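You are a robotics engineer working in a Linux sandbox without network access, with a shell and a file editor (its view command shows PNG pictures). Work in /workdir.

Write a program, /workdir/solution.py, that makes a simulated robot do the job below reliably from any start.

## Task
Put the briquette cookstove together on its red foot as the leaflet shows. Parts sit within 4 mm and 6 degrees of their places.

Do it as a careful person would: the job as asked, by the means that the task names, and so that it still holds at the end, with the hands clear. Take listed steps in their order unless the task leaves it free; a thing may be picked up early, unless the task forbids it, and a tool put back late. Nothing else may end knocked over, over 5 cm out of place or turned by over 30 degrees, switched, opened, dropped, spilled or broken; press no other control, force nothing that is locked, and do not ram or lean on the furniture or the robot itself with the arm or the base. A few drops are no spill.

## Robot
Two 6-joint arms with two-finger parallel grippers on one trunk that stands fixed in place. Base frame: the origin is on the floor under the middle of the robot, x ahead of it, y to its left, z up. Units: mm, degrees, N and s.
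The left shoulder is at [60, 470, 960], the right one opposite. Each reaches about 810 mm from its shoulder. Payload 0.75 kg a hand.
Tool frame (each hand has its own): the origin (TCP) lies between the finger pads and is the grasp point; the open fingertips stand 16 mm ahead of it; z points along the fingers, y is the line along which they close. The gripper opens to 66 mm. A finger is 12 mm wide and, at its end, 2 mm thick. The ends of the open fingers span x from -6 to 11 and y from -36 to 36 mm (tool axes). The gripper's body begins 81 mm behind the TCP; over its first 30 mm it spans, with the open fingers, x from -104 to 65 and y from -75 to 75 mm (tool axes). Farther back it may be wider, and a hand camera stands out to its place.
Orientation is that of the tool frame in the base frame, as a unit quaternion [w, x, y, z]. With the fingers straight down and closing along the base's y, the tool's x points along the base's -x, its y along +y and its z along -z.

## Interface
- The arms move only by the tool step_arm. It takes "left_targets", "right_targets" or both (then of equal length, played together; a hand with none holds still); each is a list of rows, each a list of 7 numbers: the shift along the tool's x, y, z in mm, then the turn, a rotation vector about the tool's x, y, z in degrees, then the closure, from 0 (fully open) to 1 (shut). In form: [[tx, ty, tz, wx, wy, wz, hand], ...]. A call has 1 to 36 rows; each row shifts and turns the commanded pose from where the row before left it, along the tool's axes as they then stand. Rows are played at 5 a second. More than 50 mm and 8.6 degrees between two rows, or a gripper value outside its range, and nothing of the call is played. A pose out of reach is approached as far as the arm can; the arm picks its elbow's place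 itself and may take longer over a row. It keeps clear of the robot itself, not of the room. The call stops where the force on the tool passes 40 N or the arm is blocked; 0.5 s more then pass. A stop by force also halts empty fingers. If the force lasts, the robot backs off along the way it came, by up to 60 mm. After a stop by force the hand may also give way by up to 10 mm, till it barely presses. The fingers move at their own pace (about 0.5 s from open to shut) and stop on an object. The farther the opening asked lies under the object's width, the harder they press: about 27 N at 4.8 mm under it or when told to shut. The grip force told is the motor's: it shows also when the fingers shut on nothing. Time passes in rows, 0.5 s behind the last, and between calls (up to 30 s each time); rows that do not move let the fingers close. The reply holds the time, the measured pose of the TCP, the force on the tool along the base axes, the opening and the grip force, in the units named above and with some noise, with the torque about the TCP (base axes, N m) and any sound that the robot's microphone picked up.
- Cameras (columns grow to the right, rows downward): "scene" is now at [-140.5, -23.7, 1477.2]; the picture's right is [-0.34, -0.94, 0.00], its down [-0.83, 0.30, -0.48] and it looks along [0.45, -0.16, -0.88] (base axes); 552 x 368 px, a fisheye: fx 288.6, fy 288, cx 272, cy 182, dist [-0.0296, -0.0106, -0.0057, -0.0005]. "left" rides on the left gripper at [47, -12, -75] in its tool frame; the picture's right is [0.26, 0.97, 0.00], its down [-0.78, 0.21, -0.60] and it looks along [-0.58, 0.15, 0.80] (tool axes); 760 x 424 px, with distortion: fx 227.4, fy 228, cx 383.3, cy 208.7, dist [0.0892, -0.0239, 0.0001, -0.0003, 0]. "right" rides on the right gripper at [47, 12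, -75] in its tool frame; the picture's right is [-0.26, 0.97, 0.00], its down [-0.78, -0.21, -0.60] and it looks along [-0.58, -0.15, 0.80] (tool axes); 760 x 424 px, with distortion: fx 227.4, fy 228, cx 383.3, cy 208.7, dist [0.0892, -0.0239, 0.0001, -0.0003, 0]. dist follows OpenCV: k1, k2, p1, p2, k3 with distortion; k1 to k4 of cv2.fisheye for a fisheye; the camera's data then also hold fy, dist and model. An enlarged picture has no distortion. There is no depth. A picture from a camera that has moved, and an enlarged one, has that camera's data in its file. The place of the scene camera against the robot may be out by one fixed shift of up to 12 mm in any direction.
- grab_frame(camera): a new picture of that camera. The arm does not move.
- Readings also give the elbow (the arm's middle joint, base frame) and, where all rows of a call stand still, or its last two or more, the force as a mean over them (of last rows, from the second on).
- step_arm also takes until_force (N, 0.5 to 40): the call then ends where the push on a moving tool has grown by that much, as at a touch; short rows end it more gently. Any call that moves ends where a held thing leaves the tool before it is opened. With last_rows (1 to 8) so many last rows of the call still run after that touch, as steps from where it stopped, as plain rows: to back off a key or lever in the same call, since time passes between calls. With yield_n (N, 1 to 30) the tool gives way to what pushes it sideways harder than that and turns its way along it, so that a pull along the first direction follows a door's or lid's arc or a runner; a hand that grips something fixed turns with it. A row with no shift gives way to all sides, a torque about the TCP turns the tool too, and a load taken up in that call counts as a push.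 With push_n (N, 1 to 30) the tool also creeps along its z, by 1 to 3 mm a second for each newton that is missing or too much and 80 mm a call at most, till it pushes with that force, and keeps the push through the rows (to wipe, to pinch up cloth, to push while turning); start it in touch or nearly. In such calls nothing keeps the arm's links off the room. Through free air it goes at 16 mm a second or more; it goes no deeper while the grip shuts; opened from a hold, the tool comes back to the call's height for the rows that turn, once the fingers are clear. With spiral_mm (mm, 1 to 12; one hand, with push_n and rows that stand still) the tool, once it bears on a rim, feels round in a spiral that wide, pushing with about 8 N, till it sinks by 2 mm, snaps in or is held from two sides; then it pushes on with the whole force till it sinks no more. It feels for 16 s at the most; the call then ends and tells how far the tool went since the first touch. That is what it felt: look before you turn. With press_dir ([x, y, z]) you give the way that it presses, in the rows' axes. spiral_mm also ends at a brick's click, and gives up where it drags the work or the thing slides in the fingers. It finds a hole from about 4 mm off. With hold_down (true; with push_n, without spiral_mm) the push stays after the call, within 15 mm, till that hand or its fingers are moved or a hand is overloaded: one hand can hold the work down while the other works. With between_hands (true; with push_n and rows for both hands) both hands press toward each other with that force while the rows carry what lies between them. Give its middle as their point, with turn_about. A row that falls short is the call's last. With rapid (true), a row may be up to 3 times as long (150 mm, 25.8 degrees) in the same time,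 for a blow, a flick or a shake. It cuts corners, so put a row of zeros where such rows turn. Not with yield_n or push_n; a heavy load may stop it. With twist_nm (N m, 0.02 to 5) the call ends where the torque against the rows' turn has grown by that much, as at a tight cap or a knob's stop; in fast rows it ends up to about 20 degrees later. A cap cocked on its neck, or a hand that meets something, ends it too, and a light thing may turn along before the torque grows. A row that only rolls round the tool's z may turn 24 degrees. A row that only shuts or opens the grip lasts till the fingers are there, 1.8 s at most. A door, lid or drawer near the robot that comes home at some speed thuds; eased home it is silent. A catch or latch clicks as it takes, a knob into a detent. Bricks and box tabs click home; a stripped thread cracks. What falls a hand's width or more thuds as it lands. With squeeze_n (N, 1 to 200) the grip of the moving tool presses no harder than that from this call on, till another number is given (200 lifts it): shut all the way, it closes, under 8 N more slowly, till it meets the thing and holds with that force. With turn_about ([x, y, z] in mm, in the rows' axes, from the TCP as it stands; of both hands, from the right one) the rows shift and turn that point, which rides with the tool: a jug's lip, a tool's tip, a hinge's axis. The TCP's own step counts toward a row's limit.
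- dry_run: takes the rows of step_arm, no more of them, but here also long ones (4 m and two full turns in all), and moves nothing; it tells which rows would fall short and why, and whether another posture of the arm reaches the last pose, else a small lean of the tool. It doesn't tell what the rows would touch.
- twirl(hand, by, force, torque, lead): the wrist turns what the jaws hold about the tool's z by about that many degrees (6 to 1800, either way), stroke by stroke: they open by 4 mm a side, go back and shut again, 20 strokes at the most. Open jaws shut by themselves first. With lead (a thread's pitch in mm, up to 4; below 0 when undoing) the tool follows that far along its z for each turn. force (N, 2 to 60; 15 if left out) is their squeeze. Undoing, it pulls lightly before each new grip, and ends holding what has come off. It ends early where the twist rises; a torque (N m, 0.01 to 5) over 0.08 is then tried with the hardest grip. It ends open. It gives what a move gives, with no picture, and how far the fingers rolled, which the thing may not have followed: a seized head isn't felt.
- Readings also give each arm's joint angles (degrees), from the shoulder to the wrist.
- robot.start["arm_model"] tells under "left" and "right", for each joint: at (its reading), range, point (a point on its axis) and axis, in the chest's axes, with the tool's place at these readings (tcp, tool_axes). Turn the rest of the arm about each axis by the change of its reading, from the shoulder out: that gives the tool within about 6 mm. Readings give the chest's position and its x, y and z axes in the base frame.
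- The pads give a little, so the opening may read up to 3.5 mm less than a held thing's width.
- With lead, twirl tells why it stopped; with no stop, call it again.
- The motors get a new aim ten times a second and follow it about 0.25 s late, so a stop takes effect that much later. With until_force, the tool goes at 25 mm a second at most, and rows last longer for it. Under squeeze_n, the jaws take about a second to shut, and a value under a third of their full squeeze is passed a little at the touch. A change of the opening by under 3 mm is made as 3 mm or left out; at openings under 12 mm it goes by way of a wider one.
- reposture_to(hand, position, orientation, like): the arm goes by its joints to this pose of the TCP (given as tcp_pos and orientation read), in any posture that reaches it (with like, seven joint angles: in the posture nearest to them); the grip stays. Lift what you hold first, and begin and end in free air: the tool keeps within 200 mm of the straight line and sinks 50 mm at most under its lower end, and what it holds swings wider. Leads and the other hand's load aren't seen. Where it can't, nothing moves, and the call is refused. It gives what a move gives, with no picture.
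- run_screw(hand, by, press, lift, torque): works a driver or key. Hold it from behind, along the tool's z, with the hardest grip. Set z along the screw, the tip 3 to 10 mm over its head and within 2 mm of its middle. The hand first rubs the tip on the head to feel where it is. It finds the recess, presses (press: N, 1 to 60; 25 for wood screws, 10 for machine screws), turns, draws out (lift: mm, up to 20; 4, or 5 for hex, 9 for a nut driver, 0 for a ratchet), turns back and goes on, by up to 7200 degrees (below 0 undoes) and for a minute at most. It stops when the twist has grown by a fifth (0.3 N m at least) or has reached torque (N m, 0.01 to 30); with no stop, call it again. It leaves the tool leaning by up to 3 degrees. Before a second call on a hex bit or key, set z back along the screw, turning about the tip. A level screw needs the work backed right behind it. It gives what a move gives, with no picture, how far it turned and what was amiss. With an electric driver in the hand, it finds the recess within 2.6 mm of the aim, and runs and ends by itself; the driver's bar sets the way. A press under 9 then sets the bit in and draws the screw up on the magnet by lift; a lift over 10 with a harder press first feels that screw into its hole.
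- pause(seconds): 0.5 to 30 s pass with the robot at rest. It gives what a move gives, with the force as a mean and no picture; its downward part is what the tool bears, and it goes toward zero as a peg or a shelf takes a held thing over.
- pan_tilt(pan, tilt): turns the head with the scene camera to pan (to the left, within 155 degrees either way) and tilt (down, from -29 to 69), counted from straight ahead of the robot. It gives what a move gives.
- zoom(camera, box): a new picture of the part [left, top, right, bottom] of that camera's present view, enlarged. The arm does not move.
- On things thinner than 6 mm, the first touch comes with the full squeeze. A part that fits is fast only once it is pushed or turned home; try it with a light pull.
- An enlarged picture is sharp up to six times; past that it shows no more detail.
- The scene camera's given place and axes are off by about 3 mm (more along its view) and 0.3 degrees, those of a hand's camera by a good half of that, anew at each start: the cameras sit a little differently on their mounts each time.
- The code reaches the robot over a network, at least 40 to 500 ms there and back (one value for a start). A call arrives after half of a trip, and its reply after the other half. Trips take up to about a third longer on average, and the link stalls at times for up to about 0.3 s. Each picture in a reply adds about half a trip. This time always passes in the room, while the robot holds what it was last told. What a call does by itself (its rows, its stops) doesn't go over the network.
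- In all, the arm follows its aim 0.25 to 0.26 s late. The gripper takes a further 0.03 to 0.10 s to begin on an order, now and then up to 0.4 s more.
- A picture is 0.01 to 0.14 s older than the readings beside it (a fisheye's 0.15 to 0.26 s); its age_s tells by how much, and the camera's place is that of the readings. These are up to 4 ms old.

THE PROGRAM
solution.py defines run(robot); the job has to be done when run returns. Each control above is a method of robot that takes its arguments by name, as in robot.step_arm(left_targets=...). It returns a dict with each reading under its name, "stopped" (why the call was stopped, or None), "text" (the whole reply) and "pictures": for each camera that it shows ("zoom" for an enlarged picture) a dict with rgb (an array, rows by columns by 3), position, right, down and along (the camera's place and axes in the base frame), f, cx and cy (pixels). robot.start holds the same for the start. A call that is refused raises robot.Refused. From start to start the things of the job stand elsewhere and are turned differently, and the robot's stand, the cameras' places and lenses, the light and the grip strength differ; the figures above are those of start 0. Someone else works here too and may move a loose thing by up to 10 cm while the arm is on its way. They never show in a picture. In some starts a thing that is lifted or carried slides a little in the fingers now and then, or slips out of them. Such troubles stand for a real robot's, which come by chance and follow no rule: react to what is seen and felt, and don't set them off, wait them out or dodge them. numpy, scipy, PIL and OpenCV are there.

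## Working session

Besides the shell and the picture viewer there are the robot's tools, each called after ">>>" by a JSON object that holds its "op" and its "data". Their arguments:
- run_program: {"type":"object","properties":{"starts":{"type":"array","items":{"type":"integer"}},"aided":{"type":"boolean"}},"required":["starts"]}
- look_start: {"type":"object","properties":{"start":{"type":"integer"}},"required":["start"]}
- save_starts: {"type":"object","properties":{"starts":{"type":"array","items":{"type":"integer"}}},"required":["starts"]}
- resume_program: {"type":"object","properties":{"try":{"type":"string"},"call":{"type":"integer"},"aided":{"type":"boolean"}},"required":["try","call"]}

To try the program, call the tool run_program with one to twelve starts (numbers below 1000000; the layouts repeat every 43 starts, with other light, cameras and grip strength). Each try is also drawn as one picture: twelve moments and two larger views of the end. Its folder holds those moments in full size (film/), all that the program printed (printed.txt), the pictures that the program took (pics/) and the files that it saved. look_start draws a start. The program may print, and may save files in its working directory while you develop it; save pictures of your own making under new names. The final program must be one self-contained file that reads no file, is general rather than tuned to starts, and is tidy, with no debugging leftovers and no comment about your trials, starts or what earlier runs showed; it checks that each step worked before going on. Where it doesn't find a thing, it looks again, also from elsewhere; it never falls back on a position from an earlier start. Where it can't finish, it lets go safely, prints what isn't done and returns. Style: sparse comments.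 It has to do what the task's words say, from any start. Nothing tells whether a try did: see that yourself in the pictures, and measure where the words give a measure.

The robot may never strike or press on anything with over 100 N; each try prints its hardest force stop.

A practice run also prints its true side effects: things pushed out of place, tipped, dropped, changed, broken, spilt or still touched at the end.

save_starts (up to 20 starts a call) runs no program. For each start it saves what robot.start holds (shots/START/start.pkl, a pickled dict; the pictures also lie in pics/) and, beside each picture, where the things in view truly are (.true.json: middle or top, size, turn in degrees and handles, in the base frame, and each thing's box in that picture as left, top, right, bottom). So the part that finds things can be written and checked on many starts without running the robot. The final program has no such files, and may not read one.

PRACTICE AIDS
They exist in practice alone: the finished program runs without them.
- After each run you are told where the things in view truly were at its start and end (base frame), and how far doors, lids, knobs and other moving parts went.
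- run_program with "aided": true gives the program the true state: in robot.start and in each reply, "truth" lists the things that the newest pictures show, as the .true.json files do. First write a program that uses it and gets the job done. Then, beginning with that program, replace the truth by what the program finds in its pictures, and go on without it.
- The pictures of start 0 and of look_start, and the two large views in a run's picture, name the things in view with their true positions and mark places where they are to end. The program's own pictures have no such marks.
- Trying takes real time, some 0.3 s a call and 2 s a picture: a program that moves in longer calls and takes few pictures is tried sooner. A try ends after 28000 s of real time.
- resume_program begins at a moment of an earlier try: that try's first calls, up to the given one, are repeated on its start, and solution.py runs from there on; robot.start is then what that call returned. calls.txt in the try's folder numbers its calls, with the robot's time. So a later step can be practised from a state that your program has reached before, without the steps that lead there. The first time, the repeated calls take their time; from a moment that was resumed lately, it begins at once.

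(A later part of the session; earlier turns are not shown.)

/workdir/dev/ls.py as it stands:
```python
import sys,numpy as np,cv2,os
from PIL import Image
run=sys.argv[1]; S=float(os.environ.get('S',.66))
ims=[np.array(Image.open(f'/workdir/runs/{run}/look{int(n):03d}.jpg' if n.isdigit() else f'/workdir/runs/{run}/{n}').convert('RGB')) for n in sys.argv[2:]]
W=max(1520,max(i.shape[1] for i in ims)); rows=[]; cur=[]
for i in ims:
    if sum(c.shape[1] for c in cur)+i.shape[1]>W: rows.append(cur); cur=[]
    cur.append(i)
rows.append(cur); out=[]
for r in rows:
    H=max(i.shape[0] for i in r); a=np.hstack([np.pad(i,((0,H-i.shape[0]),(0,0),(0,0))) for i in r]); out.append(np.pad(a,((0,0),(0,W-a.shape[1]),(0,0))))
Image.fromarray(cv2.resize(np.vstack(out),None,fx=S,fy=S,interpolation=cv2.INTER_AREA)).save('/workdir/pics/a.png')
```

View /workdir/pics/a.png

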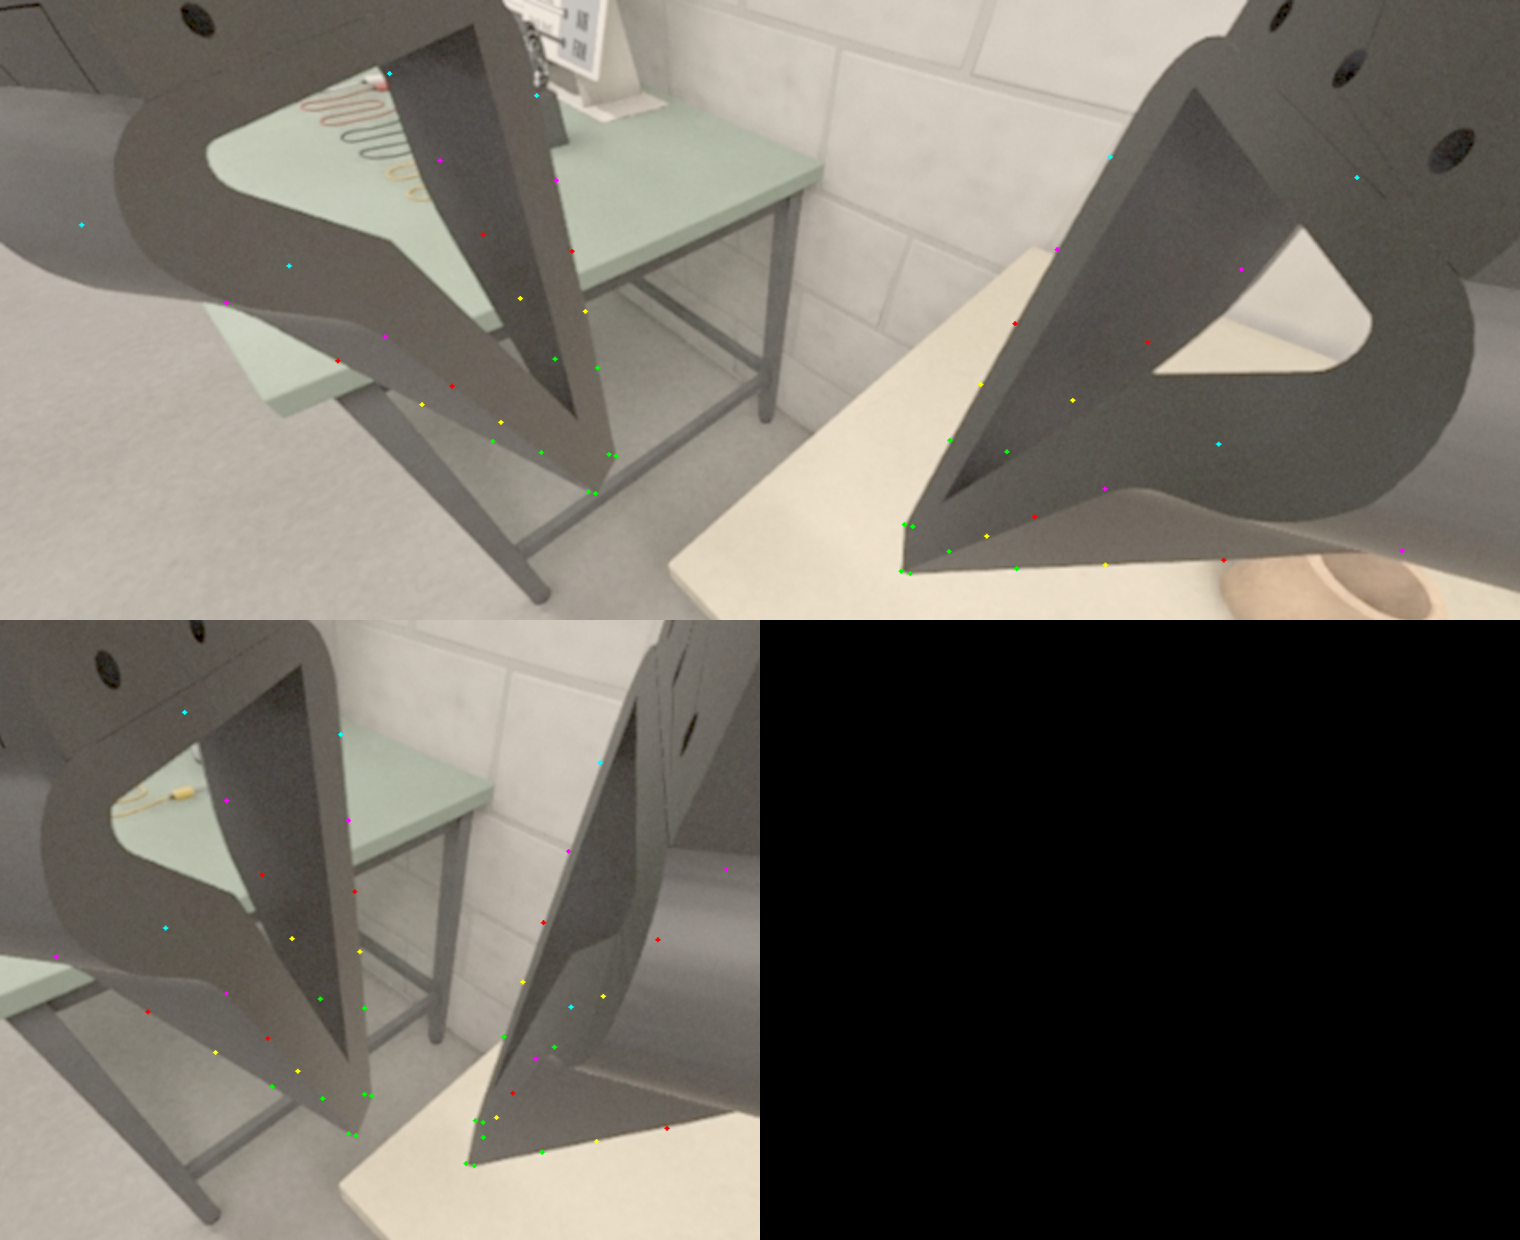

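```bash
cd /workdir && awk '$1>=655 && $1<=705' runs/019_start17/log.txt | cut -c1-200; cat dev/pl3.py; python dev/pl3.py 019_start17 664 700; python dev/lifts.py; df -h /workdir | tail -1; du -sh runs; grep -h real runs/019_start*/log.txt
```

```text
659  917    look127 pillar [3.6, 3.1] |l 0.97/72 d1.0,0.4|r 0.93/75 d0.4,0.4 all 0.96
659  917    look128 pillar [5.3, 5.0] |l 0.96/72 d1.6,1.1|r 0.93/75 d1.1,1.0 all 0.96
659  917 released pillar [ 0.4 -0.1  0.1 -0.2 -0.3 -0.4] 0.95
662  917 plan left grate 1.21 width 8.3 low 7.5 tilt 18.0
664  925    look129 grate [6.3] |l 1.00/83 d1.4,0.2 all 1.00
668  929    look130 grate [1.7] |l 1.00/69 d0.3,0.1 all 1.00
670  933 at grip [-0.8 -0.2  1.3]
673  939 STOPPED stopped in row 7 (left hand): the force on the tool passed its limit at 40 N (the readings are from after the stop); the commanded pose is now the measured one
673  939 TROUBLE the left arm was stopped in row 7 (left hand): the force on the tool passed its limit at 40 N (the readings are from after the stop); the commanded pose is now the measured one
677  946 STOPPED stopped in row 4 (left hand): the force on the tool passed its limit at 40 N (the readings are from after the stop); the commanded pose is now the measured one
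677  946 TROUBLE the left arm was stopped in row 4 (left hand): the force on the tool passed its limit at 40 N (the readings are from after the stop); the commanded pose is now the measured one
679  947    look131 grate [9.3] |l 0.98/58 d2.2,4.0 all 0.98
680  950 STOPPED stopped in row 4 (left hand): the force on the tool passed its limit at 40 N (the readings are from after the stop); the commanded pose is now the measured one
680  950 TROUBLE the left arm was stopped in row 4 (left hand): the force on the tool passed its limit at 40 N (the readings are from after the stop); the commanded pose is now the measured one
684  954    look132 grate [1.3] |l 0.66/59 d0.2,0.2 all 0.66
684  954    look133 grate [23.3] |l 0.96/71 d0.4,10.0 all 0.96
696  988    look134 grate+foot [2.0, 4.4] |l 0.97/69 d0.2,0.9|r 0.85/88 d1.5,1.3|l 0.88/25 d0.5,0.4|r 0.94/135 d1.3,0.2 all 0.94
696  988 align [-4.3 -0.  40.5]
700  992    look135 grate+foot [1.6, 2.2] |l 0.94/65 d0.1,0.1|r 0.98/91 d0.2,0.1|l 0.90/30 d0.1,0.2|r 0.94/141 d0.2,0.0 all 0.95
700  992 align [-0.2  0.7 24.5]
705  997    look136 grate+foot [1.6, 2.2] |l 0.92/63 d0.1,0.1|r 0.97/91 d0.0,0.1|l 0.93/30 d0.2,0.1|r 0.96/137 d0.2,0.0 all 0.95
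705  997 align [-0.6  0.4 15.2]
exec(open('/workdir/dev/load.py').read())
run, a, b = sys.argv[1], int(sys.argv[2]), int(sys.argv[3])
job = restore(sorted(glob.glob('/workdir/runs/%s/snap*' % run))[-1])['job']
np.set_printoptions(precision=1)
for name, call, q0, h0, lag, goal, h, q, _, force in pickle.load(open('/workdir/runs/%s/plays.pkl' % run, 'rb')):
    if a <= call <= b:
        arm = job.left if name == 'left' else job.right
        p0, pg, p = (arm.model(x)[:3, 3] for x in (q0, goal, q))
        print(name[0], call, 'from', p0, 'want', pg - p0, 'got', p - p0, 'lag', lag, 'qerr', q - goal, 'F', force, 'q', q.round())
l 665 from [663.2 201.6 811.3] want [  2.6   2.1 -16. ] got [  1.7   1.6 -17.3] lag [ 0.1 -0.8  0.2  0.1 -0.3  0.1] qerr [ 0.1 -0.1  0.5 -0.7 -0.4  0.2] F [-13.8   4.9   2.7] q [-24.  61.  43.   0.  59.  -8.]
l 666 from [664.9 203.2 794.1] want [ 1.   0.6 -6.3] got [ 2.3  0.  -4.9] lag [ 0.1 -0.7 -0.1  0.6  0.  -0. ] qerr [-0.   0.1 -0.3  0.1 -0.  -0.2] F [-8.8  4.9  2.9] q [-24.  61.  43.   1.  58.  -9.]
l 667 from [667.1 203.2 789.1] want [-1.3  0.5 -4.5] got [-1.4  0.5 -4.4] lag [ 0.1 -0.7  0.1  0.5  0.   0.1] qerr [-0.   0.  -0.1  0.   0.2  0.1] F [ 2.6 -2.   3. ] q [-24.  62.  43.   1.  58.  -8.]
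l 669 from [665.6 203.5 785. ] want [  0.2   0.4 -12. ] got [ 1.8 -0.3 -8.6] lag [ 0.1 -0.7  0.2  0.5 -0.1  0. ] qerr [-0.1 -0.3  0.1  0.3 -0.4 -0.2] F [ 0.8 -1.7  3.4] q [-24.  63.  43.   1.  56.  -9.]
l 670 from [667.4 203.2 776.3] want [-1.6  0.8 -8. ] got [ -2.4   0.6 -10.7] lag [ 0.1 -0.5  0.1  0.2  0.2  0.1] qerr [-0.   0.5 -0.5 -0.1  0.4 -0. ] F [-16.4   7.2   3.4] q [-24.  64.  43.   1.  57.  -9.]
l 672 from [665.4 204.2 765.6] want [-0.  0. 42.] got [-9.1  4.9  2.6] lag [ 0.2 -0.8  0.4  0.3 -0.1  0.1] qerr [ 0.1  3.7 -0.2 -0.   0.1  0.1] F [ 23.2  -9.6 -13.7] q [-24.  64.  42.   1.  61.  -8.]
l 674 from [654.5 209.9 768.6] want [0. 0. 0.] got [ 0.5  0.2 -1.1] lag [ 0.1 -0.8  0.2  0.1 -0.3  0.1] qerr [ 0.  -0.   0.3  0.1 -0.5  0.1] F [12.3 -6.2 -2.1] q [-24.  63.  43.   1.  61.  -8.]
l 675 from [655.  210.1 767.5] want [-0.  0. 42.] got [-8.5  4.4  6.5] lag [ 0.1 -0.8  0.2  0.1 -0.3  0.1] qerr [ 0.   3.   0.5  0.  -0.5 -0.1] F [ 19.2  -9.6 -14.5] q [-24.  63.  42.   1.  65.  -8.]
l 676 from [646.6 214.5 774. ] want [ 8.5 -4.4 35.5] got [-0.2  0.2  2.9] lag [ 0.1 -1.8 -0.1  0.   0.1  0.2] qerr [ 0.1  2.8  0.3 -0.  -0.   0. ] F [ 24.9 -10.9 -15.7] q [-24.  62.  42.   1.  65.  -8.]
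l 678 from [648.2 213.8 781.4] want [0. 0. 0.] got [ 0.2  0.2 -1.9] lag [ 0.1 -0.8  0.2  0.1 -0.3  0.1] qerr [ 0.   0.1  0.2  0.  -0.4  0.1] F [ 2.1 -0.5 -3.7] q [-24.  62.  42.   1.  65.  -8.]
l 681 from [640.4 242.9 768. ] want [0. 0. 0.] got [ 1.2 -0.4  0.3] lag [ 0.1 -0.8  0.2  0.1 -0.3  0.1] qerr [ 0.  -0.  -0.  -0.  -0.3  0.1] F [-3.4  2.1 -2.8] q [-22.  61.  46.   1.  65.  -7.]
l 682 from [641.6 242.5 768.3] want [-0.  0. 42.] got [-1.4  0.9 29.9] lag [ 0.1 -0.8  0.2  0.1 -0.3  0.1] qerr [-0.   0.8  0.7  0.2 -1.1 -0.2] F [ 2.4 -0.2 -9.3] q [-22.  58.  46.   1.  69.  -7.]
l 683 from [640.2 243.4 798.3] want [ 1.4 -0.9 12.1] got [ 0.8 -0.5  9. ] lag [ 0.1 -1.4 -0.2 -0.1  0.5  0.2] qerr [ 0.   0.1  0.3 -0.  -0.3  0.4] F [ 8.  -2.9 -9. ] q [-22.  58.  45.   0.  70.  -7.]
l 686 from [641.  242.5 807.7] want [-360.4  346.6  222. ] got [-362.7  346.2  222.4] lag [ 0.1 -1.5 -0.4 -0.   0.8 -0.1] qerr [ 1.7 -1.6  1.2 -1.8 -1.2  2. ] F [ 6.9  3.  -2.3] q [ 34. -24. 120.  -3.  83.   4.]
r 687 from [ 359.7 -260.3  832.7] want [ -78.5 -330.7  196.2] got [ -80.4 -331.4  196.3] lag [ 0.4 -0.5  0.2 -0.8 -0.3  0.7] qerr [-0.9 -0.5  0.3  0.6 -0.2 -0.5] F [ 0.4  1.2 -4.7] q [-32. -24. 120.   4.  82.  -6.]
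l 693 from [ 278.4  588.7 1030.1] want [ 120.2 -579.  -155.5] got [ 116.7 -578.8 -157.5] lag [-0.9 -0.4 -1.3  1.   1.6 -1.1] qerr [-1.   0.3  0.   1.9  0.6 -1. ] F [-8.2 14.9 -4. ] q [ -58.   49.   50.    9.   84. -106.]
r 694 from [ 279.3 -591.7 1029. ] want [ 226.7  398.2 -172.2] got [ 224.9  401.2 -176.8] lag [ 1.  -0.1 -0.1 -1.2 -0.2  1.1] qerr [ 0.7  0.7 -0.5 -0.8  0.2  0.8] F [-4.7 -2.6  2.6] q [ 27.  37.  77.  20.  64. -93.]
l 697 from [394.6   9.8 872.9] want [ 5.   0.8 -6.1] got [ 4.   0.9 -8.9] lag [-0.2 -0.6 -1.3 -0.   1.2 -0.4] qerr [-0.4  0.4 -0.1  0.9  0.2 -0.5] F [ 1.2 -1.9 -1.4] q [ -57.   49.   51.    7.   82. -105.]
l 698 from [398.6  10.7 864. ] want [ 1.  -0.1 -6.2] got [ 1.1  0.  -7.2] lag [ 0.  -0.9 -1.2 -0.7  1.1 -0.1] qerr [-0.1  0.1  0.1  0.2 -0.1 -0.1] F [-2.1  1.5 -1.9] q [ -57.   49.   53.    6.   80. -105.]
cup     wrist 581 tcp 641 019_start4 t18.0 rise 41.5 out 1.1 servo 2.6 Fr 8 Fz -5
cup     wrist 576 tcp 694 019_start10 t36.0 rise 34.1 out -1.6 servo 2.4 Fr 13 Fz -6
cup     wrist 336 tcp 334 019_start9 t0.0 rise 44.9 out 1.9 servo 1.1 Fr 0 Fz -7
pillar  wrist 567 tcp 661 019_start8 t27.0 rise 37.4 out -1.5 servo 2.1 Fr 4 Fz -6
pillar  wrist 561 tcp 621 019_start9 t18.0 rise 36.5 out -0.5 servo 2.9 Fr 5 Fz -4
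pillar  wrist 294 tcp 299 019_start19 t0.0 rise 43.4 out -0.2 servo 1.4 Fr -1 Fz -6
grate   wrist 583 tcp 641 019_start17 t18.0 rise 2.7 out -10.4 servo 5.7 Fr 25 Fz -14
grate   wrist 574 tcp 613 016_start5 t18.0 rise 26.0 out -4.2 servo 3.7 Fr -0 Fz -9
grate   wrist 573 tcp 632 019_start4 t27.0 rise 30.0 out -3.7 servo 3.1 Fr 1 Fz -8
grate   wrist 573 tcp 628 016_start14 t18.0 rise 30.0 out -3.4 servo 3.0 Fr -1 Fz -9
grate   wrist 571 tcp 603 016_start6 t9.0 rise 30.3 out -4.3 servo 2.9 Fr -2 Fz -9
grate   wrist 569 tcp 569 019_start12 t0.0 rise 32.9 out -3.2 servo 2.8 Fr 3 Fz -9
grate   wrist 568 tcp 587 019_start2 t9.0 rise 32.9 out -4.2 servo 2.9 Fr 4 Fz -9
grate   wrist 511 tcp 538 019_start1 t9.0 rise 32.7 out -5.1 servo 2.6 Fr 4 Fz -8
liner   wrist 572 tcp 594 019_start4 t9.0 rise 34.5 out -2.4 servo 2.4 Fr -1 Fz -8
liner   wrist 569 tcp 629 019_start19 t18.0 rise 32.0 out -2.5 servo 3.5 Fr -0 Fz -7
liner   wrist 558 tcp 614 016_start7 t18.0 rise 32.9 out -2.9 servo 2.9 Fr -1 Fz -7
liner   wrist 556 tcp 580 016_start0 t9.0 rise 33.4 out -3.3 servo 2.7 Fr -1 Fz -7
liner   wrist 528 tcp 528 019_start12 t0.0 rise 36.8 out 0.5 servo 2.5 Fr -2 Fz -7
liner   wrist 519 tcp 576 016_start5 t18.0 rise 31.0 out -3.4 servo 3.1 Fr 0 Fz -6
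liner   wrist 518 tcp 580 019_start10 t18.0 rise 35.7 out -1.6 servo 2.6 Fr -0 Fz -7
liner   wrist 351 tcp 375 019_start2 t9.0 rise 42.8 out -2.3 servo 1.5 Fr -1 Fz -7
jacket  wrist 568 tcp 565 019_start18 t0.0 rise 32.4 out -1.8 servo 3.2 Fr -0 Fz -7
jacket  wrist 567 tcp 606 016_start16 t18.0 rise 33.6 out -2.3 servo 2.5 Fr 0 Fz -7
jacket  wrist 564 tcp 585 019_start4 t9.0 rise 33.5 out -2.8 servo 2.9 Fr -1 Fz -7
jacket  wrist 564 tcp 573 019_start12 t9.0 rise 36.6 out -2.2 servo 2.4 Fr -2 Fz -7
jacket  wrist 554 tcp 582 016_start6 t9.0 rise 33.3 out -2.1 servo 3.2 Fr 1 Fz -7
jacket  wrist 554 tcp 613 016_start15 t18.0 rise 32.1 out -2.0 servo 2.5 Fr -1 Fz -7
jacket  wrist 553 tcp 543 016_start14 t0.0 rise 35.2 out -2.4 servo 2.3 Fr -2 Fz -7
jacket  wrist 384 tcp 389 019_start17 t0.0 rise 41.7 out -0.7 servo 2.2 Fr 0 Fz -8
ring    wrist 561 tcp 532 019_start12 t27.0 rise 36.2 out -2.5 servo 2.6 Fr 3 Fz -8
ring    wrist 560 tcp 600 019_start2 t18.0 rise 29.4 out -3.7 servo 3.5 Fr -0 Fz -9
ring    wrist 548 tcp 670 016_start16 t45.0 rise 29.0 out -3.2 servo 3.0 Fr 14 Fz -10
ring    wrist 547 tcp 609 019_start17 t18.0 rise 29.8 out -3.9 servo 3.1 Fr 2 Fz -8
ring    wrist 534 tcp 615 016_start15 t27.0 rise 28.9 out -4.4 servo 3.1 Fr 5 Fz -9
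ring    wrist 514 tcp 594 019_start18 t27.0 rise 29.0 out -4.8 servo 3.2 Fr 3 Fz -9
ring    wrist 512 tcp 593 016_start5 t27.0 rise 32.5 out -3.4 servo 2.5 Fr 2 Fz -9
ring    wrist 322 tcp 340 016_start6 t18.0 rise 41.9 out -1.6 servo 2.4 Fr 1 Fz -10
rest    wrist 527 tcp 553 019_start12 t27.0 rise 38.9 out -0.1 servo 2.1 Fr -9 Fz -6
rest    wrist 496 tcp 550 016_start7 t18.0 rise 38.6 out -1.9 servo 1.4 Fr -0 Fz -6
rest    wrist 240 tcp 294 019_start1 t27.0 rise 44.0 out 1.6 servo 1.2 Fr -0 Fz -7
/dev/vda        252G  6.7G   75G   9% /
5.2G	runs
550  850 real 1024.86 cpu 69.99
584  852 real 1005.2 cpu 73.03
740  901 real 1224.44 cpu 84.1
316  342 real 461.95 cpu 29.45
921 1339 real 1532.31 cpu 84.94
681  885 real 1080.73 cpu 78.4
592  921 real 1095.74 cpu 77.0
603  764 real 948.75 cpu 75.97
305  377 real 476.48 cpu 32.66
639  787 real 993.76 cpu 73.84
270  413 real 463.29 cpu 28.31
630  815 real 1026.28 cpu 91.05
```

```bash
cd /workdir && S=1 python dev/ls.py 019_start17 129 130 131 133
```

```text
(no output)
```

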